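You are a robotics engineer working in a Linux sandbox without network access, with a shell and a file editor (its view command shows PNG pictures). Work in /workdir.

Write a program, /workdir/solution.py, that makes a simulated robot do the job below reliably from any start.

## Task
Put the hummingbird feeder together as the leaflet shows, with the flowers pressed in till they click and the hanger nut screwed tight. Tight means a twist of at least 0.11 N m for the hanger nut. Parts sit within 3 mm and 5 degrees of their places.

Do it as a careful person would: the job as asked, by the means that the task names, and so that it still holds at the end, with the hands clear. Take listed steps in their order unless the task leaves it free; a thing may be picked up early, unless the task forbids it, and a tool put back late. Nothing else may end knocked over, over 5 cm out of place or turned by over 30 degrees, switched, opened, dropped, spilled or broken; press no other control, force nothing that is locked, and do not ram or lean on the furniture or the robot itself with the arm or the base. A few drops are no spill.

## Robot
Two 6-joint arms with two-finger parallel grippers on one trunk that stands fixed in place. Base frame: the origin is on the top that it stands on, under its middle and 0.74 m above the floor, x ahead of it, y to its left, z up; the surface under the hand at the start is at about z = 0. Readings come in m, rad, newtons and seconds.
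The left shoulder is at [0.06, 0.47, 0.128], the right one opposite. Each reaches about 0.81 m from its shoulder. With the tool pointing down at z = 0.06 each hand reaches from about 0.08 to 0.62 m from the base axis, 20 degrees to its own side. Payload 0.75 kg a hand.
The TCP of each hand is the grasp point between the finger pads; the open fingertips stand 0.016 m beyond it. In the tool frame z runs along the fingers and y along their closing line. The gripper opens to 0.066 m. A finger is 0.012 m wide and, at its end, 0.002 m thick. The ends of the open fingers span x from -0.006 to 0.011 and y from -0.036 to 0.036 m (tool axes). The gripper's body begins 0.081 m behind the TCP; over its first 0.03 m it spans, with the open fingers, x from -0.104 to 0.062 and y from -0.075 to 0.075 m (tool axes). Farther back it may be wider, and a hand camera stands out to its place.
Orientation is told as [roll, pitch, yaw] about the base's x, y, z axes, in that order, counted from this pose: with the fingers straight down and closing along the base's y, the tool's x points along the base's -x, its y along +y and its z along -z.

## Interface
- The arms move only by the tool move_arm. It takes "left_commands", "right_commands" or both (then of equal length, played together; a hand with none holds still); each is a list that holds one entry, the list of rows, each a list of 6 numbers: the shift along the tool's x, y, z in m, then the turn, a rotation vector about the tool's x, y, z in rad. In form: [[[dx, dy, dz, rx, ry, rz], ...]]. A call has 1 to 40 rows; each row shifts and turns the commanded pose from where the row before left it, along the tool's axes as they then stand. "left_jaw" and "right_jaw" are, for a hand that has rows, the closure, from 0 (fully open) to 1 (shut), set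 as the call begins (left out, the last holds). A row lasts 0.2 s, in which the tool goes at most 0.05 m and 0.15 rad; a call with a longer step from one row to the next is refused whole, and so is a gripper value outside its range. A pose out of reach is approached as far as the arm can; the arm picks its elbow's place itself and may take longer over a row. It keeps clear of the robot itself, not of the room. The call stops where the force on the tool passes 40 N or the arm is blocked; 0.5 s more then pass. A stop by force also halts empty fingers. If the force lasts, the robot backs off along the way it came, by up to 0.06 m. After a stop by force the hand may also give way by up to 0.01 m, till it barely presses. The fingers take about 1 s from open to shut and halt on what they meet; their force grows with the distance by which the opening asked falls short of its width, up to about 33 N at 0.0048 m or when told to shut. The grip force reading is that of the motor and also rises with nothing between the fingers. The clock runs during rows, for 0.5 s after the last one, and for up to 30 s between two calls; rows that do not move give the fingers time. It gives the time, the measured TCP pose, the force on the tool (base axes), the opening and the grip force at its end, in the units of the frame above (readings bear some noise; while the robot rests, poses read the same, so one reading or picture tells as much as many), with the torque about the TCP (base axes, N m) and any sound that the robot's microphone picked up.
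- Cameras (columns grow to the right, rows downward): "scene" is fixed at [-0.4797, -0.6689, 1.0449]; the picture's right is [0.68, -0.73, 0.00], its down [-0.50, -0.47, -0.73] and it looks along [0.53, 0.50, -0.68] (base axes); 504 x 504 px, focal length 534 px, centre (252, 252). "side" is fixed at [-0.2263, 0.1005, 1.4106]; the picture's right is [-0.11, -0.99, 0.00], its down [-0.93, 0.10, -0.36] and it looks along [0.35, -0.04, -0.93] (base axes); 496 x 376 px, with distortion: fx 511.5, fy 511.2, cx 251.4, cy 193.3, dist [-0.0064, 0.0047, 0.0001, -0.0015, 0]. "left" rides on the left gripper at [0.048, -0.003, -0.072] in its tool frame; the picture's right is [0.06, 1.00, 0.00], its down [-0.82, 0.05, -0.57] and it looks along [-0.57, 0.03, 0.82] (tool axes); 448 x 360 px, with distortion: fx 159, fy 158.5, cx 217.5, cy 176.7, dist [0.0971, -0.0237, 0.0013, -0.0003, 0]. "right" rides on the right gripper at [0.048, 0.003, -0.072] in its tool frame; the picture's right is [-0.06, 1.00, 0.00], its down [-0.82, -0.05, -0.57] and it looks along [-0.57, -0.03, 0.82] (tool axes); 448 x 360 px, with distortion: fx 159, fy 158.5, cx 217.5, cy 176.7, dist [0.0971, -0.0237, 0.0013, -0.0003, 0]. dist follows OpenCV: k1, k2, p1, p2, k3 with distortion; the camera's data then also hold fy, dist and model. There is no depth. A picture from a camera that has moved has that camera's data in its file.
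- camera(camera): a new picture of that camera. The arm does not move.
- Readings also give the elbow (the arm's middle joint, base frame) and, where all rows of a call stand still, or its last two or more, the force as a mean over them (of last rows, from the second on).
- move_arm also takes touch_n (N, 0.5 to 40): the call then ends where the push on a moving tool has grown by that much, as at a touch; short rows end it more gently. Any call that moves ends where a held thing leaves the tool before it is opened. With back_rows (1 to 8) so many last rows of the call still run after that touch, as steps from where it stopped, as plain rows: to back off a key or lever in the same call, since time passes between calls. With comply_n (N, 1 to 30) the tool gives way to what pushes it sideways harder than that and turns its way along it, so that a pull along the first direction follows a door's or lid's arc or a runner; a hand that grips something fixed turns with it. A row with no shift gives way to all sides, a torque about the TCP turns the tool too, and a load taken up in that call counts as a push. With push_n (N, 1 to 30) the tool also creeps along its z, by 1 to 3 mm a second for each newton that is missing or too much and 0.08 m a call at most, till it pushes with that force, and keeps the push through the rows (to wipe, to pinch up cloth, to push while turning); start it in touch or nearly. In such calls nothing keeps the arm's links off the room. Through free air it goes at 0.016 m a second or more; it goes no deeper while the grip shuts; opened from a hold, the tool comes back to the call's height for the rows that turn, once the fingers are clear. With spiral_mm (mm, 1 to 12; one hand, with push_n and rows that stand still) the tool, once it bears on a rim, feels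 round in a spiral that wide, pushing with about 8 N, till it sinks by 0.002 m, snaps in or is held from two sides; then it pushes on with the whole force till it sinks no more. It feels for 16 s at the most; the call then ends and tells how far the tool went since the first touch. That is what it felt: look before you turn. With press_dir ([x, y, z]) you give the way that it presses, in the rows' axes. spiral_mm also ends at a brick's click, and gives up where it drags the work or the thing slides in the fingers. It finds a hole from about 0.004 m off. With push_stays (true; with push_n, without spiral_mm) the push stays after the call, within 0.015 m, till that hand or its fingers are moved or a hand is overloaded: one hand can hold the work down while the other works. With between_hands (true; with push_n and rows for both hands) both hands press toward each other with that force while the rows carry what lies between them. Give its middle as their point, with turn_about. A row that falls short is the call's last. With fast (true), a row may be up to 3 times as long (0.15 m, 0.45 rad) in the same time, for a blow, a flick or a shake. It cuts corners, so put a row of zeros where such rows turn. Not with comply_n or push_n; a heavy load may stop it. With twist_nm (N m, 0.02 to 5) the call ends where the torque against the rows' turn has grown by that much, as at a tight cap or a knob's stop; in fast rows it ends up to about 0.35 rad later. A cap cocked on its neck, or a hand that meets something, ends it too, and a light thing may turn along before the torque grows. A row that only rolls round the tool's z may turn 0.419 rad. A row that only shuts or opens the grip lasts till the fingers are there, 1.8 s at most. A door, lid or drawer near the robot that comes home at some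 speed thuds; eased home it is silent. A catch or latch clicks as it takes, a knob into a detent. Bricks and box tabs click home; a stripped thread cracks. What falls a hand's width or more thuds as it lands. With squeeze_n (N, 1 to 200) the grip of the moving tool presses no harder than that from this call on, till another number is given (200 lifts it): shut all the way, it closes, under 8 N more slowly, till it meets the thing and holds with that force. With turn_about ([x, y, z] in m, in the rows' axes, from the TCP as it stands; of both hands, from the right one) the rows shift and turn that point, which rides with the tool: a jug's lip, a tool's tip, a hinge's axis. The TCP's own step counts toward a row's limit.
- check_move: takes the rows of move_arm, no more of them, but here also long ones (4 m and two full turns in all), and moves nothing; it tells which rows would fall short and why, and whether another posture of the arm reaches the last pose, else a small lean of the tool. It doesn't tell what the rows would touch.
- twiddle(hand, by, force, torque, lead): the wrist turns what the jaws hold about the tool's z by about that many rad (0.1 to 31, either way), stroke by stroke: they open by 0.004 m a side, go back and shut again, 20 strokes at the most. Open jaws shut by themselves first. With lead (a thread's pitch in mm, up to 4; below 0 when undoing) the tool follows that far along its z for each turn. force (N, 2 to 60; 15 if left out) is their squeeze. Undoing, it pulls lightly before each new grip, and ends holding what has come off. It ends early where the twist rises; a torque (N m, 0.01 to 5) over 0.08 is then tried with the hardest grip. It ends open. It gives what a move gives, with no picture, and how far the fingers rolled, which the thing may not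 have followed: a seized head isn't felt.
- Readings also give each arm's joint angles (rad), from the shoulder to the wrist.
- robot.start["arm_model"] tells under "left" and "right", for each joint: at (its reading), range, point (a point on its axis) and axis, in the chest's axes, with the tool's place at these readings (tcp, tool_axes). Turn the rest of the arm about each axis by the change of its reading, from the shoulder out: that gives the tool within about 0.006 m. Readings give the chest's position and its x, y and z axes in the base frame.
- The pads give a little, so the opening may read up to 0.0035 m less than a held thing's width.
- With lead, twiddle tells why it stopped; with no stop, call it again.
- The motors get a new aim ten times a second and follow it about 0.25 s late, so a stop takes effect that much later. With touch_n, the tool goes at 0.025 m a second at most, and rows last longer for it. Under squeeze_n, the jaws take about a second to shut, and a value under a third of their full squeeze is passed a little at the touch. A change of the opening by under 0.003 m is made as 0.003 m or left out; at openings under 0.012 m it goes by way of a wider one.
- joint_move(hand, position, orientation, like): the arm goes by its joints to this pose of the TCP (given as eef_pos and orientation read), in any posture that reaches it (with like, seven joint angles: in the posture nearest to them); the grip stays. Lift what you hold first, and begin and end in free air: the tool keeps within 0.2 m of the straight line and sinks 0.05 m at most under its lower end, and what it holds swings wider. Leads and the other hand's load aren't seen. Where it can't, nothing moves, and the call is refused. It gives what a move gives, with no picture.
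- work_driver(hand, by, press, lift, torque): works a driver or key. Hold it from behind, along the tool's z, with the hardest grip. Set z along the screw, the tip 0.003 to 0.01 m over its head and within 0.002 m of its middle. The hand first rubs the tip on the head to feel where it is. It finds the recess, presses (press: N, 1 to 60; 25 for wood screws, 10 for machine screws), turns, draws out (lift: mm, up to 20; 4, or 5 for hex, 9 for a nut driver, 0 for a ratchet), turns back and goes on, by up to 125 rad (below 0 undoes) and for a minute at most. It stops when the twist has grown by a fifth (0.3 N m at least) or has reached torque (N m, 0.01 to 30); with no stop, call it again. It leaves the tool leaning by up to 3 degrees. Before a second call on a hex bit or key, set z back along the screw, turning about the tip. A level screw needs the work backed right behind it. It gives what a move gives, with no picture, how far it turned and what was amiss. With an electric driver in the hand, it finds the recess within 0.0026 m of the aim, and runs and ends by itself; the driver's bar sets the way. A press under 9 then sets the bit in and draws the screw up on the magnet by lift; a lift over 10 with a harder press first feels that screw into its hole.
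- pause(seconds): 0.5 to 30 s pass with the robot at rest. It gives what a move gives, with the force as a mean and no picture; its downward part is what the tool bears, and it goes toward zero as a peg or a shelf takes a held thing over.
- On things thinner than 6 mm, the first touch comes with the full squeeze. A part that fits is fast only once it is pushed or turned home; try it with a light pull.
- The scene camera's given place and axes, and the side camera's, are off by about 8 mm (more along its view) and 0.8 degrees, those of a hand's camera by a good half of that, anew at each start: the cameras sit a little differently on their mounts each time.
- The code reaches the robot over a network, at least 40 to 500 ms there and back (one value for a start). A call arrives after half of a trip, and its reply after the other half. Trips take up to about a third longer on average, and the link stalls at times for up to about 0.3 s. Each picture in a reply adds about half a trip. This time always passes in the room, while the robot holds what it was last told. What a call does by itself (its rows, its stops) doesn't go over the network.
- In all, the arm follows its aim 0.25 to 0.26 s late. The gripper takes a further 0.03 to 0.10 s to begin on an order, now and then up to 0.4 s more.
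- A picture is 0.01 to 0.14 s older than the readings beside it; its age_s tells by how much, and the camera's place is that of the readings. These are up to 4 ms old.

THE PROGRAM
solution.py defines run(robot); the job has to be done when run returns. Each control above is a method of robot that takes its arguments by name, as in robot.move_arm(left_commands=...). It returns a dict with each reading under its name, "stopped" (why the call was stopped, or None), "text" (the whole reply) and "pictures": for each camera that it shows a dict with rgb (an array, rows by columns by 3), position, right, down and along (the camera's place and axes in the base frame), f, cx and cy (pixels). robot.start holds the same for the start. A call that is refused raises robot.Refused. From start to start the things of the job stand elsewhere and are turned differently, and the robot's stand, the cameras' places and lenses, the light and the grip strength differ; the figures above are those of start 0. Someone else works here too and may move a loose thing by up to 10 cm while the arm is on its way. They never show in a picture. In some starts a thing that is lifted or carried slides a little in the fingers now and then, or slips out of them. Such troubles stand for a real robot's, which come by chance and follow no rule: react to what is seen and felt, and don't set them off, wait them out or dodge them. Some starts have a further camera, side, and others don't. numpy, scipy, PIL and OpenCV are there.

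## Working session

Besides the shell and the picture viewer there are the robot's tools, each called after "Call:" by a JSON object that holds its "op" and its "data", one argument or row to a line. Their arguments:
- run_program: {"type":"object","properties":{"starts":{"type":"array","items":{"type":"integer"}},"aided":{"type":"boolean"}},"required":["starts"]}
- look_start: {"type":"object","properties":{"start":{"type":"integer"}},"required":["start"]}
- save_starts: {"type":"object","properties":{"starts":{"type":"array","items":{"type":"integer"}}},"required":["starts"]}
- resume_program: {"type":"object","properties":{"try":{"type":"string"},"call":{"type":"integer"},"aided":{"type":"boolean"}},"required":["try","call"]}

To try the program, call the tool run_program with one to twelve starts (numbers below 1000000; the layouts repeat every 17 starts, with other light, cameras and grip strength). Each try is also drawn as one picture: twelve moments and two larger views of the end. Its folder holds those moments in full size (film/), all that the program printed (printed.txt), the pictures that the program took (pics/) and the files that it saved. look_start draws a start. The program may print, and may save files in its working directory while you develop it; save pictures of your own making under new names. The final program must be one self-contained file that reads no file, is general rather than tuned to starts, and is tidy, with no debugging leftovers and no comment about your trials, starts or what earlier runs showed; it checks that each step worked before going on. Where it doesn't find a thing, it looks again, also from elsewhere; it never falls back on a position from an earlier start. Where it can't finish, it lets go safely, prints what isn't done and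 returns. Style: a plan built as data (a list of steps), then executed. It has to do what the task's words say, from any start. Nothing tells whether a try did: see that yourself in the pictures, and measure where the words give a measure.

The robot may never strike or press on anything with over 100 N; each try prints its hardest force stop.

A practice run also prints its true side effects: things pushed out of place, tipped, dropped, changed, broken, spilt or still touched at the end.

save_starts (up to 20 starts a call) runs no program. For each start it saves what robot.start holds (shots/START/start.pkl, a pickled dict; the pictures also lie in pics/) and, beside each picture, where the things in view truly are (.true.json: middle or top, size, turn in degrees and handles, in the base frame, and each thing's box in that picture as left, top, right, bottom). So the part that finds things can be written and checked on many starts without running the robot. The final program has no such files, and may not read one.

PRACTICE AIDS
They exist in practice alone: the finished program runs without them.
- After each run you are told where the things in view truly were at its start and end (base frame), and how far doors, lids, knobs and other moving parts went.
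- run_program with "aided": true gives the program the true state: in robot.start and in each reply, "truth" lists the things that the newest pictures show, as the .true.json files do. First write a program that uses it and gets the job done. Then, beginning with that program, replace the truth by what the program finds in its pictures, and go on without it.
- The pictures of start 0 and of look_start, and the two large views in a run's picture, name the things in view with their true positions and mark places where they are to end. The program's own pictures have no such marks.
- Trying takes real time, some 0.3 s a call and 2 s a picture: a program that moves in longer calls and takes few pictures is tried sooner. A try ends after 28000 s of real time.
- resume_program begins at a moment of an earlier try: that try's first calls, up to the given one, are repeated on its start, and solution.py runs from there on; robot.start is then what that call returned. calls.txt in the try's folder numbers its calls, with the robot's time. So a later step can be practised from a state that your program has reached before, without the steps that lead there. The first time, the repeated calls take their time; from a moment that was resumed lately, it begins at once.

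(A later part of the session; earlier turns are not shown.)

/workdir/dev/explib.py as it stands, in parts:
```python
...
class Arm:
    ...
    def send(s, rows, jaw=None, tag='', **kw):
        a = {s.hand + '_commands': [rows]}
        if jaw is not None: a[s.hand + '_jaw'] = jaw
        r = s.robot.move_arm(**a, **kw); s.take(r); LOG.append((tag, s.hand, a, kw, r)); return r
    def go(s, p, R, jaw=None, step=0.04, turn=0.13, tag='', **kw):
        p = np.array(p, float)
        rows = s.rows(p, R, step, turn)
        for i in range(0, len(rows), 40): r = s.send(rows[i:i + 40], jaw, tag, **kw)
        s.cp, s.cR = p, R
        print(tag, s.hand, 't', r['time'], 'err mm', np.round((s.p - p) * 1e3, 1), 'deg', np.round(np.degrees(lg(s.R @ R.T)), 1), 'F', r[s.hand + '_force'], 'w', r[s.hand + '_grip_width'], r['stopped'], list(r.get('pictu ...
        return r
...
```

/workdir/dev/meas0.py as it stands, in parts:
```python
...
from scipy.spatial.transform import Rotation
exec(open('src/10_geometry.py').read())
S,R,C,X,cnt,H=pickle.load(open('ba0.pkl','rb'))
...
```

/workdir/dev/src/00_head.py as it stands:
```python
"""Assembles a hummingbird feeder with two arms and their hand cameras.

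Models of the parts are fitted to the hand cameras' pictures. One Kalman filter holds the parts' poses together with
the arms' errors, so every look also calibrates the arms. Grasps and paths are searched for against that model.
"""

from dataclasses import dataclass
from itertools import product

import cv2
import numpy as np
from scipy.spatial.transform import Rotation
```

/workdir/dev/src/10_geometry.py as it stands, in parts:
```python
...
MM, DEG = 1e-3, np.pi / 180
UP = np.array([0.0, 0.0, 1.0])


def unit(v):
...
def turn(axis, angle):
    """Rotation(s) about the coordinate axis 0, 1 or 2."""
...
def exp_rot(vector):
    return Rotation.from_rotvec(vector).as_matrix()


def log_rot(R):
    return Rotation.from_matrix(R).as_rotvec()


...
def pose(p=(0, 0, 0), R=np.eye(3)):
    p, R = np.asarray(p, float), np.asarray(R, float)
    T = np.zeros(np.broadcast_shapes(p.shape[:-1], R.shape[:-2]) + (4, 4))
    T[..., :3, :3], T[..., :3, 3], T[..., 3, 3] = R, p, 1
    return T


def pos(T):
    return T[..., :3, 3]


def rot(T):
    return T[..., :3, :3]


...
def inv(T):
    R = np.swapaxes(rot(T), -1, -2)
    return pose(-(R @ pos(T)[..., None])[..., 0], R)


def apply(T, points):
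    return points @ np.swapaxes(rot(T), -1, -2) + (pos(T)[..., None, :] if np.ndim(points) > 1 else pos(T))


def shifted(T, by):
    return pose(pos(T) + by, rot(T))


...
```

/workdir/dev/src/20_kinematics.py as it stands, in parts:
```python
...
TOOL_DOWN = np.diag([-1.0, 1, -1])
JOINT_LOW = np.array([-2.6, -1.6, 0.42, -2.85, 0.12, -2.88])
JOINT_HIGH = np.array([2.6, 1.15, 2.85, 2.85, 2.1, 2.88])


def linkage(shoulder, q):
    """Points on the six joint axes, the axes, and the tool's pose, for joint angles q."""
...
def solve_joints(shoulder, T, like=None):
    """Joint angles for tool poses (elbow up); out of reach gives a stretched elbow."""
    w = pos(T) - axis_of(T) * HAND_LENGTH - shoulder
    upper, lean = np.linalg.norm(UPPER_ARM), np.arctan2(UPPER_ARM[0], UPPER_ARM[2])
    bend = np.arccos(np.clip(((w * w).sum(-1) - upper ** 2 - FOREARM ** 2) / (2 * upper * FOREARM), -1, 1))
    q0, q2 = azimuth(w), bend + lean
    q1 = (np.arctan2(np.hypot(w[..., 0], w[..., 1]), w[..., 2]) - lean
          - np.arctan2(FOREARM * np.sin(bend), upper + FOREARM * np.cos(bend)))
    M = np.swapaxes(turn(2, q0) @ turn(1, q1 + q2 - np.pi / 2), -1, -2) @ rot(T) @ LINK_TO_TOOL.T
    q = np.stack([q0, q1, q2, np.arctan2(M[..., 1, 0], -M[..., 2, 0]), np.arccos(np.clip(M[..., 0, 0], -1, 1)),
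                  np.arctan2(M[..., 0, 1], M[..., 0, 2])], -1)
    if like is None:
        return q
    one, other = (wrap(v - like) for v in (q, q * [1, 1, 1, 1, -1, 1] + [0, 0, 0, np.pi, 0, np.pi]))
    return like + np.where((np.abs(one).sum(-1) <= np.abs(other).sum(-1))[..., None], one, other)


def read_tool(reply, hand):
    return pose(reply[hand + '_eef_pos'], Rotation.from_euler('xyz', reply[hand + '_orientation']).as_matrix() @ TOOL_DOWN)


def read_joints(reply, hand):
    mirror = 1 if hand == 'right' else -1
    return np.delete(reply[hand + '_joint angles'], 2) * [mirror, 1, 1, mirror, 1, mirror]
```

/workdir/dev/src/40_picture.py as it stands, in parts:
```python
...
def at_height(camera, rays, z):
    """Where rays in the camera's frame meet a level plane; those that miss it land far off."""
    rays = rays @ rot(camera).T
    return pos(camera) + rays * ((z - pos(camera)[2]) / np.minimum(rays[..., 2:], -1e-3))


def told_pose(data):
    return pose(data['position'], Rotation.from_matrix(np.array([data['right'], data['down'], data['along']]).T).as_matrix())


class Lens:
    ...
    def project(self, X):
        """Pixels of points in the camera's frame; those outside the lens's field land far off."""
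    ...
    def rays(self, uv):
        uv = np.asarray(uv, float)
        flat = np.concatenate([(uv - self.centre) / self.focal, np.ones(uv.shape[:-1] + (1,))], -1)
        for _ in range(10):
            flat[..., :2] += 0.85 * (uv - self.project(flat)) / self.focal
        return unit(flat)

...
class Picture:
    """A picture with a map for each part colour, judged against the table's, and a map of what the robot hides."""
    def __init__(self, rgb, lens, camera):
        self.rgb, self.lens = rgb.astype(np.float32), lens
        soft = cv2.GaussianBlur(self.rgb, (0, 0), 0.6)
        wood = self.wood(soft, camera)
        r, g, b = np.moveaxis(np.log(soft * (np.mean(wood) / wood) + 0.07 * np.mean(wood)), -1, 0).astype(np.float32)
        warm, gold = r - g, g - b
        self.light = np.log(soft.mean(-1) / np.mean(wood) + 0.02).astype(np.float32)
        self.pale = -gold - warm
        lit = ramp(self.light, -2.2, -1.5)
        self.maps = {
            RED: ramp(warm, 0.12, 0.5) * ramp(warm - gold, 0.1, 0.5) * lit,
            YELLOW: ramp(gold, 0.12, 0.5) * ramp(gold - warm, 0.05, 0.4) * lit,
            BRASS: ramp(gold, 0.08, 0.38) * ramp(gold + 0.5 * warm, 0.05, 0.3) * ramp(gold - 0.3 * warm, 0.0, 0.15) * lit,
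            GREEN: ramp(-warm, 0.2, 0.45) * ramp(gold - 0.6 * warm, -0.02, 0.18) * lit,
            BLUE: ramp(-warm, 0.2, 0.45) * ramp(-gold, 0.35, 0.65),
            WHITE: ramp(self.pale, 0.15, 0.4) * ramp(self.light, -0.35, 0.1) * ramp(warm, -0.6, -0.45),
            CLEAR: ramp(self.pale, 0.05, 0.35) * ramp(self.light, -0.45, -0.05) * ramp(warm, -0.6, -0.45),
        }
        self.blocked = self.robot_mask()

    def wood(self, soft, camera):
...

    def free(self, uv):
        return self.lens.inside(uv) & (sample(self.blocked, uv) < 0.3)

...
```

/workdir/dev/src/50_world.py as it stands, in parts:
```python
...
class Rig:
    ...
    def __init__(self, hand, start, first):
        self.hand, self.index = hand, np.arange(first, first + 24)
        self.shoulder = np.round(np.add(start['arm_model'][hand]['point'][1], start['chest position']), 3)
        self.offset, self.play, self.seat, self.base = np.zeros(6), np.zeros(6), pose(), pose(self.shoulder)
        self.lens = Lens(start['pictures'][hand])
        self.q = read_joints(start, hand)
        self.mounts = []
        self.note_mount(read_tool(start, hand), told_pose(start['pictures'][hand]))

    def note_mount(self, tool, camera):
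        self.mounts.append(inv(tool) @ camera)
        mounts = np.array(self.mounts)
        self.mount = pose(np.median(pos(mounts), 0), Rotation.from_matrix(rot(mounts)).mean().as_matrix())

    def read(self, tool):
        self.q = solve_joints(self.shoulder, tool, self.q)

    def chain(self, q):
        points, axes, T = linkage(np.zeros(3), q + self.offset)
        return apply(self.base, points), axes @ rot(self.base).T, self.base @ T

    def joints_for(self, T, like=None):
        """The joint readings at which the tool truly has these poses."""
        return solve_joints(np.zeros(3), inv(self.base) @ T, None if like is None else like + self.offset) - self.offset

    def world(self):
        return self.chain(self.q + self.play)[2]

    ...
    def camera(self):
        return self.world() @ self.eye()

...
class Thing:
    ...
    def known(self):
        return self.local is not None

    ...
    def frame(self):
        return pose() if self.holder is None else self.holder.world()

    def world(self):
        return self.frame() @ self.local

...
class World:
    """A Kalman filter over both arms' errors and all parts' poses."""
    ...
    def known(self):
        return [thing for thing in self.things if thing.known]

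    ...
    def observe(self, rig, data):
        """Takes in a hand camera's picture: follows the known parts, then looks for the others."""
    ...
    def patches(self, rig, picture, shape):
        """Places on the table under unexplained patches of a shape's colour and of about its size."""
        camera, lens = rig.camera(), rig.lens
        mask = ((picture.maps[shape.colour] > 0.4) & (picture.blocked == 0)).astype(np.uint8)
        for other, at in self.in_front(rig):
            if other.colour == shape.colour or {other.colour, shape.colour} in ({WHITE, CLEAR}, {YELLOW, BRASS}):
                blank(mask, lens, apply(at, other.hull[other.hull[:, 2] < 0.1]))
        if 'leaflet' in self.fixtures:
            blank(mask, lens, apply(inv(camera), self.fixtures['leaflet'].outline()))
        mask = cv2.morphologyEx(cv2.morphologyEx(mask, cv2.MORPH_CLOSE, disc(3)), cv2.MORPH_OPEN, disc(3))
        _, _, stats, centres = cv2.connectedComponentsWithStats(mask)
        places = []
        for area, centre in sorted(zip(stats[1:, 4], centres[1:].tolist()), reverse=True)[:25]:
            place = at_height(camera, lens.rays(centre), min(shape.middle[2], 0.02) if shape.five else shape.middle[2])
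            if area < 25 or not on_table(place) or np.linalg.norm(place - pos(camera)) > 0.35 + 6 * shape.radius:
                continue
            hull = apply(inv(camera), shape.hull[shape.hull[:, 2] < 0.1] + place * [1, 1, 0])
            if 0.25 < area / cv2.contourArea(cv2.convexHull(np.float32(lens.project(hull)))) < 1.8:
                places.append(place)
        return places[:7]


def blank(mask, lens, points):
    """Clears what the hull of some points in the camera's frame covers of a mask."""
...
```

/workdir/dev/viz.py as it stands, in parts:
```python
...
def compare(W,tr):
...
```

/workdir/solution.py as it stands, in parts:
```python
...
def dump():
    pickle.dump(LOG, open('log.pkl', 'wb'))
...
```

```bash
cd /workdir/dev; python3 - <<'EOF'
s=open('src/40_picture.py').read()
s=s.replace("self.pale = -gold - warm\n","self.pale, self.rust = -gold - warm, warm - 0.25 * self.light\n")
s=s.replace('''    def free(self, uv):''','''    def toned(self, colour, where):
        """Whether a patch as a whole has the colour's tone: yellow or brass, clear plastic or pale wood."""
        rust, pale, light = (np.median(values[where]) for values in (self.rust, self.pale, self.light))
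        return {YELLOW: rust < 0.1, BRASS: rust > 0.07, CLEAR: pale > 0.25, WHITE: pale > 0.27 and light > 0.25}.get(colour, True)

    def free(self, uv):''')
open('src/40_picture.py','w').write(s)
s=open('src/50_world.py').read()
s=s.replace('''                blank(mask, lens, apply(at, other.hull[other.hull[:, 2] < 0.1]))
        if 'leaflet' in self.fixtures:
            blank(mask, lens, apply(inv(camera), self.fixtures['leaflet'].outline()))
''','''                blank(mask, lens, apply(at, other.hull[other.hull[:, 2] < 0.1]))
            if other.height > 0.1:
                blank(mask, lens, apply(at, np.concatenate([5 * MM * COMPASS + UP * z for z in np.arange(0.02, 0.21, 0.02)])))
        for name, fixture in self.fixtures.items():
            if name == 'leaflet' or shape.colour in (WHITE, CLEAR):
                blank(mask, lens, apply(inv(camera), fixture.outline()))
''')
s=s.replace('''        _, _, stats, centres = cv2.connectedComponentsWithStats(mask)
        places = []
        for area, centre in sorted(zip(stats[1:, 4], centres[1:].tolist()), reverse=True)[:25]:
            place = at_height(camera, lens.rays(centre), min(shape.middle[2], 0.02) if shape.five else shape.middle[2])
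''','''        _, labels, stats, centres = cv2.connectedComponentsWithStats(mask)
        places = []
        for label in 1 + np.argsort(-stats[1:, 4])[:25]:
            area, level = stats[label, 4], min(shape.middle[2], 0.02) if shape.five else shape.middle[2]
            place = at_height(camera, lens.rays(centres[label]), level)
''')
s=s.replace('''            if 0.25 < area / cv2.contourArea(cv2.convexHull(np.float32(lens.project(hull)))) < 1.8:
''','''            share = area / cv2.contourArea(cv2.convexHull(np.float32(lens.project(hull))))
            if 0.25 < share < 1.8 and picture.toned(shape.colour, labels == label):
''')
open('src/50_world.py','w').write(s)
s=open('src/10_geometry.py').read()
s=s.replace("UP = np.array([0.0, 0.0, 1.0])\n","UP = np.array([0.0, 0.0, 1.0])\nCOMPASS = np.array([[1.0, 0, 0], [0, 1, 0], [-1, 0, 0], [0, -1, 0]])\n")
open('src/10_geometry.py','w').write(s)
EOF
cat > src/60_space.py <<'EOF'
# ---------------------------------------------------------------- free space

PAD_X, TIP_Z, FULL_OPENING = 0.004, 0.016, 0.066
FAR = 0.06


def block(xs, ys, zs, radius):
    return np.array([(*at, radius) for at in product(xs, ys, zs)]) * MM


BODY = np.concatenate([
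    block([-17, 17], np.linspace(-60, 60, 7), [-98], 19), block([44], [-14, 14], [-88, -108], 19),
    block([-45, -68, -88], [-7, 7], [-112, -122], 17), block([0], [0], [-130, -160, -195], 40)])


def finger_balls(opening):
    """Balls (x, y, z, radius) in the tool's frame that fill the wedge-shaped fingers."""
    balls = []
    for z in (14.5, 10, 5, -1, -8, -16, -25, -36, -48, -61, -73):
        back = 16 - z
        r = 1 + 0.135 * back
        balls += [(x, side * (opening / 2 / MM + r), z, r) for side in (-1, 1)
                  for x in np.linspace(-2 - 0.17 * back + r, 10 + 0.24 * back - r, 3)]
    return np.array(balls) * MM


def link_balls(points):
    """Balls along the upper arm and the forearm, in the base frame."""
    share = np.linspace(0, 1, 9)[:, None]
    shoulder, elbow, wrist = (points[..., k:k + 1, :] for k in (1, 2, 3))
    return np.concatenate([shoulder + share * (elbow - shoulder), elbow + share * (wrist - elbow)], -2), np.repeat([0.06, 0.04], 9)


def filling(shape):
    """Small balls that fill a part."""
    step = 0.011
    X = np.array(list(product(*[np.arange(-7, 8) * step] * 2, np.arange(0.004, shape.height, step))))
    X = np.r_[X[shape.distance(X) < 0.004], shape.hull[::2]]
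    return np.c_[X, np.maximum(-shape.distance(X), 0) - np.maximum(shape.distance(X), 0)]


class Fixture:
    """A box or a wedge that stands on the table and is to be left alone; its front leans back by the given angle."""

    def __init__(self, T, depth, width, height, lean=0.0):
        self.T, self.half, self.lean = T, np.array([depth, width, height]) / 2, lean

    def distance(self, P):
        X = apply(inv(self.T), P)
        out = np.abs(X - self.half * UP) - self.half
        front = X[..., 2] * np.sin(self.lean) - (X[..., 0] + self.half[0]) * np.cos(self.lean)
        return np.maximum(np.linalg.norm(np.maximum(out, 0), axis=-1) + np.minimum(out.max(-1), 0), front)

    def outline(self):
        X = np.array(list(product(*[np.linspace(-1, 1, 5)] * 2, [0, 1, 2]))) * self.half
        return apply(self.T, np.c_[np.maximum(X[:, 0], X[:, 2] * np.tan(self.lean) - self.half[0]), X[:, 1:]])


class Space:
    """What one arm has to keep clear of."""

    def __init__(self, world, rig, without=(), other_arm=True):
        self.rig, self.fixtures = rig, list(world.fixtures.values())
        self.bases = [r.shoulder for r in world.rigs.values()]
        self.things = [(t.shape, t.world()) for t in world.known() if t.holder is not rig and t not in without]
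        other = next(r for r in world.rigs.values() if r is not rig)
        points, _, T = other.chain(other.q)
        hand = np.r_[BODY, finger_balls(other.opening)]
        links, radii = link_balls(points)
        self.other = np.c_[np.r_[links, apply(T, hand[:, :3])], np.r_[radii, hand[:, 3]] + 0.012][:None if other_arm else 9]

    def gap(self, P, table=True):
        """Distance of points from the nearest obstacle, up to FAR."""
        flat = P.reshape(-1, 3)
        gap = np.minimum(flat[:, 2] if table else 1.0, np.minimum(0.76 - flat[:, 0], FAR + 0.06))
        for centre, radius, top in [(np.zeros(3), 0.06, 0.2)] + [(base, 0.105, 0.03) for base in self.bases]:
            gap = np.minimum(gap, np.maximum(np.hypot(*(flat - centre).T[:2]) - radius, flat[:, 2] - top))
        for fixture in self.fixtures:
            gap = np.minimum(gap, fixture.distance(flat))
        for shape, T in self.things:
            near = np.nonzero(((flat - apply(T, shape.middle)) ** 2).sum(1) < (shape.size + GRID_REACH) ** 2)[0]
            gap[near] = np.minimum(gap[near], shape.distance(apply(inv(T), flat[near])))
        low, high = self.other[:, :3].min(0) - 0.13, self.other[:, :3].max(0) + 0.13
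        near = np.nonzero(((flat > low) & (flat < high)).all(1))[0]
        if len(near):
            gap[near] = np.minimum(gap[near], (cdist(flat[near], self.other[:, :3]) - self.other[:, 3]).min(1))
        return gap.reshape(P.shape[:-1])

    def room(self, T, balls, table=True):
        """The least gap around some balls that ride on these poses."""
        return np.minimum((self.gap(apply(T, balls[:, :3]), table) - balls[:, 3]).min(-1), FAR)

    def arm_room(self, q):
        """The least gap around the arm and the gripper's body, the arm's own upper part included."""
        points, _, T = self.rig.chain(q)
        links, radii = link_balls(points)
        own = np.linalg.norm(apply(T, np.r_[BODY[::3, :3], [[0, 0, 0]]])[..., None, :] - links[..., None, :7, :], axis=-1) - 0.075
        return np.minimum.reduce([self.room(T, BODY), (self.gap(links[..., 6:, :]) - radii[6:]).min(-1), own.min((-1, -2))])

    def clearance(self, q, balls):
        """The least gap at these joint angles; balls are the fingers and the load."""
        return np.minimum(self.arm_room(q), self.room(self.rig.chain(q)[2], balls))


def in_range(q, margin=0.0):
    return ((q > JOINT_LOW + margin) & (q < JOINT_HIGH - margin)).all(-1)


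def between(a, b, step):
    return np.linspace(a, b, int(np.abs((b - a) * JOINT_LEVERS).sum() / step) + 2)


def find_route(space, start, goal, balls):
    """Joint angles to pass through from start to goal: a shortest path whose legs are checked only when tried."""
    ends = np.array([start, goal])
    margin = min(0.022, space.clearance(ends, balls).min() - 0.002)
    rng = np.random.default_rng(0)
    for scatter, count in ((0, 0), (0.25, 60), (0.7, 250)):
        tools = space.rig.chain(between(start, goal, 0.25))[2]
        raised = [space.rig.joints_for(shifted(tools, UP * lift - np.r_[(pos(tools[0]) - space.rig.shoulder)[:2], 0] * back))
                  for lift in (0.04, 0.09, 0.16, 0.24) for back in (0, 0.25)]
        nodes = np.concatenate(raised)
        nodes[:, [3, 5]] = np.tile(between(start, goal, 0.25)[:, [3, 5]], (len(raised), 1))
        nodes = np.r_[nodes, nodes[rng.integers(len(nodes), size=count)] + rng.normal(0, scatter, (count, 6))]
        nodes = nodes[in_range(nodes)]
        nodes = np.r_[ends, nodes[space.clearance(nodes, balls) > 0.028]] if len(nodes) else ends
        cost, checked = cdist(nodes * JOINT_LEVERS, nodes * JOINT_LEVERS) + 0.03, set()
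        for _ in range(250):
            length, before = dijkstra(cost, indices=1, return_predecessors=True)
            if np.isinf(length[0]):
                break
            path = [0]
            while path[-1] != 1:
                path.append(before[path[-1]])
            for a, b in zip(path, path[1:]):
                if (a, b) not in checked:
                    leg = between(nodes[a], nodes[b], 0.02)
                    from_ends = cdist(leg * JOINT_LEVERS, ends * JOINT_LEVERS).min(1)
                    if (space.clearance(leg, balls) < np.minimum(margin + 0.12 * from_ends, 0.024)).any():
                        cost[a, b] = cost[b, a] = np.inf
                        break
                    checked.add((a, b))
            else:
                return nodes[path]
    return None


EOF
python3 - <<'EOF'
s=open('/workdir/dev/src/00_head.py').read()
s=s.replace("from scipy.spatial.transform","from scipy.sparse.csgraph import dijkstra\nfrom scipy.spatial.distance import cdist\nfrom scipy.spatial.transform")
open('/workdir/dev/src/00_head.py','w').write(s)
s=open('/workdir/dev/src/20_kinematics.py').read()
s=s.replace("2.1, 2.88])\n","2.1, 2.88])\nJOINT_LEVERS = np.array([0.5, 0.5, 0.4, 0.2, 0.22, 0.11])\n").replace("-2.85, 0.12,","-2.85, 0.2,")
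s=s.replace("def read_tool(","def tool_axes(yaw, pitch):\n    \"\"\"Fingers down and closing level; the camera looks towards yaw, and a positive pitch brings it on top.\"\"\"\n    return turn(2, yaw) @ turn(1, pitch) @ TOOL_DOWN\n\n\ndef read_tool(")
s=s.replace('''def read_joints(reply, hand):
    mirror = 1 if hand == 'right' else -1
    return np.delete(reply[hand + '_joint angles'], 2) * [mirror, 1, 1, mirror, 1, mirror]
''','''def mirror(hand):
    """Signs between the joint angles used here and those that the robot tells."""
    return np.ones(6) if hand == 'right' else np.array([-1, 1, 1, -1, 1, -1])


def read_joints(reply, hand):
    return np.delete(reply[hand + '_joint angles'], 2) * mirror(hand)
''')
open('/workdir/dev/src/20_kinematics.py','w').write(s)
s=open('/workdir/dev/src/50_world.py').read()
s=s.replace("        self.q = read_joints(start, hand)\n","        self.q, self.opening = read_joints(start, hand), start[hand + '_grip_width']\n")
open('/workdir/dev/src/50_world.py','w').write(s)
EOF
cat > src/70_arm.py <<'EOF'
# ---------------------------------------------------------------- moving an arm

class Setback(Exception):
    """A step didn't work out and may be tried again."""


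class Arm:
    """Steers one arm in its joints, each of which trails its aim by a friction lag that is learnt on the way."""

    def __init__(self, robot, world, hand):
        self.robot, self.world, self.hand, self.rig = robot, world, hand, world.rigs[hand]
        self.reply, self.aim, self.synced = robot.start, self.rig.q.copy(), False
        self.way, self.slack = np.zeros(6), np.array([7.0, 10, 7, 4, 5, 7]) * 1e-3
        self.sounds = ''

    @property
    def q(self):
        return self.rig.q

    @property
    def tool(self):
        return self.rig.world()

    @property
    def load(self):
        return next((thing for thing in self.world.known() if thing.holder is self.rig), None)

    def reading(self, name):
        return self.reply[f'{self.hand}_{name}']

    def take(self, reply):
        self.reply, self.rig.play = reply, np.zeros(6)
        self.rig.read(read_tool(reply, self.hand))
        self.rig.opening = self.reading('grip_width')
        self.sounds += ' '.join(line for line in reply['text'].lower().splitlines() if 'sound' in line or 'hear' in line)
        if reply['stopped'] or 'out of reach' in reply['text']:
            self.aim, self.way, self.synced = self.q.copy(), np.zeros(6), False
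        return not reply['stopped']

    def send(self, aims, jaw=None, **options):
        """Commands the poses of these joint angles, a row each; false if the robot stopped on the way."""
        for first in range(0, len(aims), 40):
            part = aims[first:first + 40]
            T = linkage(self.rig.shoulder, np.r_[[self.aim], part])[2]
            steps = inv(T[:-1]) @ T[1:]
            options[self.hand + '_commands'] = [np.c_[pos(steps), log_rot(rot(steps))].tolist()]
            if jaw is not None:
                options[self.hand + '_jaw'] = float(np.clip(jaw, 0, 1))
            self.aim = part[-1].copy()
            if not self.take(self.robot.move_arm(**options)):
                return False
        return True

    def wait(self, rows=1, **options):
        return self.send(np.tile(self.aim, (rows, 1)), **options)

    def sync(self):
        """Makes the commanded pose known again after a stop, by commanding the present pose outright."""
        q = self.q.copy()
        T = linkage(self.rig.shoulder, q)[2]
        try:
            reply = self.robot.joint_move(hand=self.hand, position=pos(T).tolist(), like=np.insert(q * mirror(self.hand), 2, 0).tolist(),
                                          orientation=Rotation.from_matrix(rot(T) @ TOOL_DOWN).as_euler('xyz').tolist())
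        except self.robot.Refused:
            return
        self.aim, self.way, self.synced = q, np.zeros(6), True
        self.take(reply)

    def steer(self, targets, lead=1.0, **options):
        """Leads the joints through these angles, with each aim ahead by the lag for the way that the joint turns."""
        start, lag, way = self.q.copy(), self.aim - self.q, self.way.copy()
        aims, turned_at, before = [], start.copy(), self.way.copy()
        ahead = np.r_[targets[1:], targets[-1:]]
        for target, later in zip(targets, ahead):
            moving = np.abs(later - turned_at) > 0.0012
            new_way = np.where(moving, np.sign(later - turned_at), way)
            lag = lag + (new_way - way) * self.slack * lead
            way, turned_at = new_way, np.where(moving, later, turned_at)
            aims.append(target + lag)
        old_lag = self.aim - start
        done = self.send(subdivide(self.rig.shoulder, self.aim, np.array(aims)), **options)
        if done:
            moved = (self.q - start) * way > 0.0015
            reversed_ = moved & (way * before < 0) & (np.abs(self.q - start).max() < 0.1)
            seen = np.clip((self.aim - self.q - old_lag) * way / 2, 0.001, 0.03)
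            self.slack = np.where(reversed_, 0.8 * self.slack + 0.2 * seen, self.slack)
            self.way = way
        return done

    def miss(self, goal, point=np.zeros(3)):
        """How far a point of the tool, and the tool's axes, are from where a goal pose has them."""
        return apply(goal, point) - apply(self.tool, point), np.linalg.norm(log_rot(rot(goal) @ rot(self.tool).T))

    def settle(self, goal, within=MM, point=np.zeros(3), tries=8):
        """Corrects in small steps till a point of the tool is in its place."""
        for _ in range(tries):
            off, turned = self.miss(goal, point)
            if np.linalg.norm(off * [1, 1, 0.6]) < within and turned < 0.012 + 5 * within:
                return True
            if not self.steer(self.rig.joints_for(goal, self.q)[None], lead=0.7):
                raise Setback('the arm met something')
        return False

    def line(self, goal, step=0.012, **options):
        """Moves the tool straight to a pose, a step a row."""
        T = self.tool
        spin = log_rot(rot(goal) @ rot(T).T)
        count = int(max(np.linalg.norm(pos(goal) - pos(T)) / step, np.linalg.norm(spin) / 0.1)) + 1
        share = np.arange(1, count + 1)[:, None] / count
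        targets = self.rig.joints_for(pose(pos(T) + share * (pos(goal) - pos(T)), exp_rot(share * spin) @ rot(T)), self.q)
        return self.steer(targets, **options)

    def balls(self):
        """The fingers and their load."""
        balls, load = finger_balls(self.rig.opening), self.load
        if load is None:
            return balls
        inside = filling(load.shape)
        return np.r_[balls, np.c_[apply(load.local, inside[:, :3]), inside[:, 3]]]

    def travel(self, q, **options):
        """Goes round all obstacles to these joint angles."""
        if not self.synced:
            self.sync()
        route = find_route(Space(self.world, self.rig), self.q, q, self.balls())
        if route is None:
            raise Setback(f'the {self.hand} arm has no free way')
        pace = 0.035 if self.load else 0.05
        for a, b in zip(route, route[1:]):
            count = int(max(np.linalg.norm((b - a) * JOINT_LEVERS) / pace, np.abs(b - a).max() / 0.14)) + 2
            share = np.sin(np.arange(1, count + 1) / count * np.pi / 2)[:, None]
            share = (share + np.arange(1, count + 1)[:, None] / count) / 2
            if not self.steer(np.r_[a + share * (b - a), [b]], **options):
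                raise Setback(f'the {self.hand} arm was stopped on its way')

    def snap(self):
        """A picture from the hand's camera, once the arm is at rest."""
        self.wait()
        data = self.robot.camera(camera=self.hand)['pictures'][self.hand]
        self.rig.note_mount(read_tool(self.reply, self.hand), told_pose(data))
        return data

    def look(self):
        return self.world.observe(self.rig, self.snap())


def subdivide(shoulder, first, aims):
    """Puts in rows wherever a step would be longer than the robot takes."""
    aims = np.r_[[first], aims]
    T = linkage(shoulder, aims)[2]
    steps = inv(T[:-1]) @ T[1:]
    counts = 1 + np.maximum(np.linalg.norm(pos(steps), axis=1) / 0.046, np.linalg.norm(log_rot(rot(steps)), axis=1) / 0.138).astype(int)
    return np.concatenate([np.linspace(a, b, count + 1)[1:] for a, b, count in zip(aims, aims[1:], counts)])


EOF
cat > src/75_survey.py <<'EOF'
# ---------------------------------------------------------------- looking round

# Poses of the right hand (x, y, z in m; yaw, pitch, roll in degrees), mirrored for the left.
SURVEY = [(0.30, -0.10, 0.27, 25, 0, 0), (0.24, -0.13, 0.26, 150, 10, 15), (0.20, -0.30, 0.24, 175, 20, -20),
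          (0.27, -0.43, 0.24, 95, 20, 25), (0.40, -0.40, 0.25, 15, 0, -20), (0.42, -0.27, 0.27, -60, 25, 20),
          (0.30, -0.22, 0.25, -95, 30, 0), (0.33, -0.24, 0.25, 40, -10, 20)]
PARKED = np.array([-0.25, -0.75, 1.9, 0.0, 1.5, 0.0])


def survey_joints(rig):
    side = 1 if rig.hand == 'right' else -1
    x, y, z, yaw, pitch, roll = np.array(SURVEY).T
    return solve_joints(rig.shoulder, pose(np.c_[x, side * y, z], turn(2, side * yaw * DEG) @ turn(0, side * roll * DEG) @ tool_axes(0, pitch * DEG)))


EOF
cat > t5.py <<'EOF'
from common import *
exec(open('lib.py').read()); exec(open('viz.py').read())
r=load(0); W=World(r); rig=W.rigs['right']; pic=Picture(r['pictures']['right']['rgb'],rig.lens,rig.camera())
Q=survey_joints(rig); print(Q.round(2),in_range(Q)); print(linkage(rig.shoulder,PARKED)[2].round(2))
x,y=np.meshgrid(np.arange(0.7,-0.08,-.04),np.arange(0.62,-.63,-.04),indexing='ij'); P=np.dstack([x,y,0*x+.02]); cnt=0
for q in Q:
    T=rig.chain(q)[2]; b=np.r_[BODY,finger_balls(.066)]; print((apply(T,b[:,:3])[:,2]-b[:,3]).min().round(3),(apply(T,b[:,:3])[:,0]+b[:,3]).max().round(3),end=' | ')
    C=apply(inv(T@rig.mount),P); cnt=cnt+(pic.free(rig.lens.project(C))&rig.lens.inside(rig.lens.project(C),12)&(np.linalg.norm(C,axis=-1)<.41))
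cnt=cnt+cnt[:,::-1]; print()
for a,row in zip(x[:,0],cnt): print('%.2f'%a,''.join('%2d'%c for c in row))
EOF
python3 t5.py
```

```text
[[ 1.    0.32  1.    0.    1.83  0.56]
 [ 1.16  0.29  1.11 -0.16  2.02 -1.53]
 [ 1.04 -0.78  2.24 -0.18  1.23 -1.93]
 [ 0.39 -0.17  1.82 -0.23  1.99 -1.39]
 [ 0.4  -0.03  1.58 -0.35  1.64  0.12]
 [ 0.27  0.01  1.52  0.52  1.41  1.21]
 [ 0.58 -0.27  1.88  0.43  1.23  2.15]
 [ 0.5  -0.11  1.67  0.37  1.47 -0.19]] [ True  True  True  True  True  True  True  True]
[[-0.85  0.25  0.46  0.26]
 [ 0.22  0.97 -0.12 -0.52]
 [-0.47  0.   -0.88  0.33]
 [ 0.    0.    0.    1.  ]]
0.254 0.4 | 0.236 0.302 | 0.214 0.228 | 0.212 0.383 | 0.223 0.494 | 0.244 0.492 | 0.236 0.376 | 0.222 0.431 | 
0.70  0 0 0 0 0 0 0 0 0 0 0 0 0 0 0 0 0 0 0 0 0 0 0 0 0 0 0 0 0 0 0 0
0.66  0 0 0 0 0 0 0 0 0 0 0 0 0 0 0 0 0 0 0 0 0 0 0 0 0 0 0 0 0 0 0 0
0.62  0 0 0 0 1 1 1 2 1 1 1 0 0 0 0 0 0 0 0 0 0 1 1 1 2 1 1 1 0 0 0 0
0.58  0 0 1 1 1 2 2 2 2 1 1 1 1 0 0 0 0 0 0 1 1 1 1 2 2 2 2 1 1 1 0 0
0.54  0 1 1 1 2 2 2 3 1 1 1 3 3 1 0 0 0 0 1 3 3 1 1 1 3 2 2 2 1 1 1 0
0.50  1 1 1 1 2 2 2 2 2 1 1 2 4 4 3 0 0 3 4 4 2 1 1 2 2 2 2 2 1 1 1 1
0.46  1 1 1 2 2 3 2 2 3 4 2 2 4 4 4 3 3 4 4 4 2 2 4 3 2 2 3 2 2 1 1 1
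0.42  1 1 2 2 2 3 2 4 6 5 4 6 5 4 6 4 4 6 4 5 6 4 5 6 4 2 3 2 2 2 1 1
0.38  1 2 2 2 3 3 2 4 5 6 6 5 6 5 6 7 7 6 5 6 5 6 6 5 4 2 3 3 2 2 2 1
0.34  0 2 2 2 4 3 3 5 6 6 6 7 6 7 6 7 7 6 7 6 7 6 6 6 5 3 3 4 2 2 2 0
0.30  0 1 1 1 3 2 2 4 7 7 7 7 6 8 6 7 7 6 8 6 7 7 7 7 4 2 2 3 1 1 1 0
0.26  1 1 1 1 3 3 5 5 5 6 7 7 6 6 6 6 6 6 6 6 7 7 6 5 5 5 3 3 1 1 1 1
0.22  1 1 1 1 3 3 5 5 5 5 5 6 6 6 4 5 5 4 6 6 6 5 5 5 5 5 3 3 1 1 1 1
0.18  1 1 1 1 2 3 2 3 4 5 4 3 3 5 5 3 3 5 5 3 3 4 5 4 3 2 3 2 1 1 1 1
0.14  1 1 1 1 1 2 2 3 3 3 3 2 3 4 4 3 3 4 4 3 2 3 3 3 3 2 2 1 1 1 1 1
0.10  1 1 1 1 1 1 1 2 3 3 2 2 3 3 2 2 2 2 3 3 2 2 3 3 2 1 1 1 1 1 1 1
0.06  0 1 1 2 2 1 1 2 1 1 2 2 3 2 1 1 1 1 2 3 2 2 1 1 2 1 1 2 2 1 1 0
0.02  0 0 0 1 0 0 0 1 1 1 1 1 2 1 0 0 0 0 1 2 1 1 1 1 1 0 0 0 1 0 0 0
-0.02  0 0 0 0 0 0 1 1 1 1 1 1 0 0 0 0 0 0 0 0 1 1 1 1 1 1 0 0 0 0 0 0
-0.06  0 0 0 0 0 0 1 1 1 0 0 0 0 0 0 0 0 0 0 0 0 0 0 1 1 1 0 0 0 0 0 0
```

```bash
cd /workdir; head -c 900 runs/003_start0/calls.txt; echo; df -h . | tail -1; cat runs/003_start0/pics/003_left.json; du -sh runs/*
```

```text
1 1.6 s move_arm
2 3.4 s move_arm
3 3.4 s camera
4 4.6 s move_arm
5 4.7 s camera
6 6.1 s move_arm
7 6.2 s camera
8 7.4 s move_arm
9 7.5 s camera
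10 8.9 s move_arm
11 9.0 s camera
12 10.2 s move_arm
13 10.3 s camera
14 11.7 s move_arm
15 11.8 s camera
16 13.0 s move_arm
17 13.1 s camera
18 15.3 s move_arm
19 17.1 s move_arm
20 18.2 s move_arm
21 18.3 s camera
22 19.1 s move_arm
23 19.2 s camera
24 20.4 s move_arm
25 21.8 s move_arm
26 22.8 s move_arm
27 22.8 s camera
28 23.6 s move_arm
29 23.7 s camera
30 24.5 s move_arm
31 25.9 s move_arm
32 27.3 s move_arm
33 27.4 s camera
34 28.2 s move_arm
35 28.2 s camera
36 29.4 s move_arm
37 31.0 s move_arm
38 31.1 s camera
39 32.8 s move_arm
40 34.6 s move_arm
41 35.8 s move_arm
42 35.8 s camera
43 36.6 s move_arm
44 36.7 s camera
45 38.5 s move_arm
46 38.6 s camera
47 40.4 s move_arm
48 41.8 s move_arm
49 43.0 s move_arm
50 43.0 s camera
51 43.9 
/dev/vda        252G  1.7G   80G   3% /
{"position": [0.4498, 0.3642, 0.1956], "right": [-0.0292, 0.9975, -0.0639], "down": [-0.0455, 0.0625, 0.997], "along": [0.9985, 0.0319, 0.0435], "f": 159.0, "cx": 217.5, "cy": 176.7, "fy": 158.5, "dist": [0.0971, -0.0237, 0.0013, -0.0003, 0], "model": "radial", "age_s": 0.018}9.7M	runs/002_start0
28M	runs/003_start0
63M	runs/004_start0
```

```bash
cd /workdir/dev; mkdir -p exp; cat > rec.py <<'EOF'
import pickle, time, traceback, base64, zlib, io
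np.set_printoptions(precision=4, suppress=True, linewidth=220)
class Recorder:
    def __init__(s, robot):
        s.robot, s.start, s.Refused, s.n = robot, robot.start, robot.Refused, 0
        s.file = None if getattr(robot, 'replay', False) else open('log.pkl', 'wb'); s.log(('start', {}, robot.start)); s.truth = robot.start.get('truth'); s.last = robot.start
    def log(s, item):
        if s.file: pickle.dump(item, s.file); s.file.flush()
    def __getattr__(s, name):
        def call(**kw):
            try: r = getattr(s.robot, name)(**kw)
            except s.Refused as e:
                print('REFUSED', name, e); s.log((name, kw, str(e))); raise
            s.n += 1; s.log((name, kw, r))
            if name == 'camera': s.truth = r.get('truth')
            else: s.last = r
            odd = [l for l in r['text'].splitlines() if not l.startswith(('time', 'left_', 'right_', 'chest', 'left joints allow', 'right joints allow'))]
            if name != 'camera' and (odd or r['stopped']): print('   #%d t=%s %s %s %s' % (s.n, r.get('time'), name, r['stopped'], odd))
            return r
        return call
class Pk(pickle.Pickler):
    def persistent_id(s, o):
        if isinstance(o, Shape): return next(k for k, v in SHAPES.items() if v is o)
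        if isinstance(o, (Match, Picture)): return 'none'
        if isinstance(o, Recorder): return 'robot'
        if isinstance(o, np.ndarray) and o.size > 20000: return 'none'
        if isinstance(o, type) and o.__name__ in ('World','Rig','Thing','Lens','Fixture','Arm','Job','Grasp'): return 'class:' + o.__name__
def freeze(state):
    f = io.BytesIO(); Pk(f).dump(state); return zlib.compress(f.getvalue())
def thaw(blob, robot):
    u = pickle.Unpickler(io.BytesIO(zlib.decompress(blob)))
    u.persistent_load = lambda k: None if k == 'none' else robot if k == 'robot' else globals()[k[6:]] if k.startswith('class:') else SHAPES[k]
    state = u.load()
    for rig in state.world.rigs.values(): rig.lens.grid = rig.lens.rays(np.dstack(np.meshgrid(*(np.arange(0, n, 4) for n in rig.lens.size))))
    return state
def checkpoint(robot, state, name):
    print('CHECKPOINT', name, 'call', robot.n, 't', robot.last.get('time'))
    if robot.file: open('cp_%s.bin' % name, 'wb').write(freeze(state))
EOF
cat > build.py <<'EOF'
import sys, glob, base64
parts=[open(f).read() for f in sorted(glob.glob('/workdir/dev/src/*.py'))]
text=''.join(p.rstrip('\n')+('\n\n' if i==0 else '\n\n\n') for i,p in enumerate(parts)).rstrip('\n')+'\n'
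if len(sys.argv)>1:
    text+='\n\n'+open('/workdir/dev/rec.py').read()+open('/workdir/dev/viz.py').read()
    if len(sys.argv)>2: text+='\nBLOB = base64.b64decode(%r)\n'%base64.b64encode(open(sys.argv[2],'rb').read())
    else: text+='\nBLOB = None\n'
    text+=open('/workdir/dev/exp/%s.py'%sys.argv[1]).read()
compile(text,'solution.py','exec')
open('/workdir/solution.py','w').write(text); print(len(text.splitlines()),'lines')
EOF
cat > replay.py <<'EOF'
import pickle
def read_log(run):
    out=[]
    with open('/workdir/runs/%s/log.pkl'%run,'rb') as f:
        while True:
            try: out.append(pickle.load(f))
            except EOFError: return out
class Replay:
    replay=True
    class Refused(Exception): pass
    def __init__(s,run): s.L=read_log(run); s.start=s.L[0][2]; s.i=0
    def __getattr__(s,name):
        def call(**kw):
            s.i+=1
            if s.i>=len(s.L): raise SystemExit('log ends')
            n,k,r=s.L[s.i]
            if n!=name: raise SystemExit('diverged at %d: %s vs %s'%(s.i,name,n))
            if isinstance(r,str): raise s.Refused(r)
            return r
        return call
EOF
cat > exp/e1.py <<'EOF'
def run(robot):
    robot = Recorder(robot); W = World(robot.start); A = {h: Arm(robot, W, h) for h in HANDS}
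    for h in HANDS: W.observe(W.rigs[h], robot.start['pictures'][h])
    for h in HANDS:
        a = A[h]; a.line(shifted(a.tool, np.array([-0.03, 0, max(0.28 - pos(a.tool)[2], 0.01)])), 0.03); print(h, 'lag', (a.aim - a.q) * 1e3)
        a.sync(); print(h, 'sync lag', (a.aim - a.q) * 1e3, a.reply['time']); a.wait(2); print((a.aim - a.q) * 1e3)
    for h in HANDS: A[h].travel(PARKED * mirror(h))
    for h in HANDS:
        a = A[h]
        for q in survey_joints(a.rig):
            a.steer(between(a.q, q, 0.06)); print(h, 'err', (q - a.q) * 1e3, 'lag', (a.aim - a.q) * 1e3, a.reply['time']); a.look()
        a.steer(between(a.q, PARKED * mirror(h), 0.06))
    print(compare(W, robot.truth))
    if abs(robot.start['left_eef_pos'][0] - 0.3556) > 0.001: return
    L, R = A['left'], A['right']
    T = pose([0.27, -0.12, 0.3], tool_axes(1.2, -0.9)); R.travel(R.rig.joints_for(T)); R.settle(T)
    G = pose([0.27, 0.1, 0.3], tool_axes(-1.2, -0.9)); L.travel(L.rig.joints_for(G)); L.settle(G)
    for roll in (-1.6, 0, 1.5, 2.7):
        q = R.q.copy(); q[5] = roll; R.steer(between(R.q, q, 0.02)); L.snap(); R.snap()
    for k in range(3):
        for i in range(3):
            d = L.snap(); print(L.reading('eef_pos'), L.reading('orientation'), L.reading('joint angles'), pos(told_pose(d) @ inv(L.rig.mount)))
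        G = shifted(G, np.array([0.004, 0.01, -0.01]))
        for i in range(8):
            L.steer(L.rig.joints_for(G, L.q)[None], lead=0.7); print('settle', L.miss(G)[0] * 1e3, (L.rig.joints_for(G, L.q) - L.q) * 1e3, L.slack * 1e3)
EOF
python3 build.py e1
```

```text
1346 lines
```

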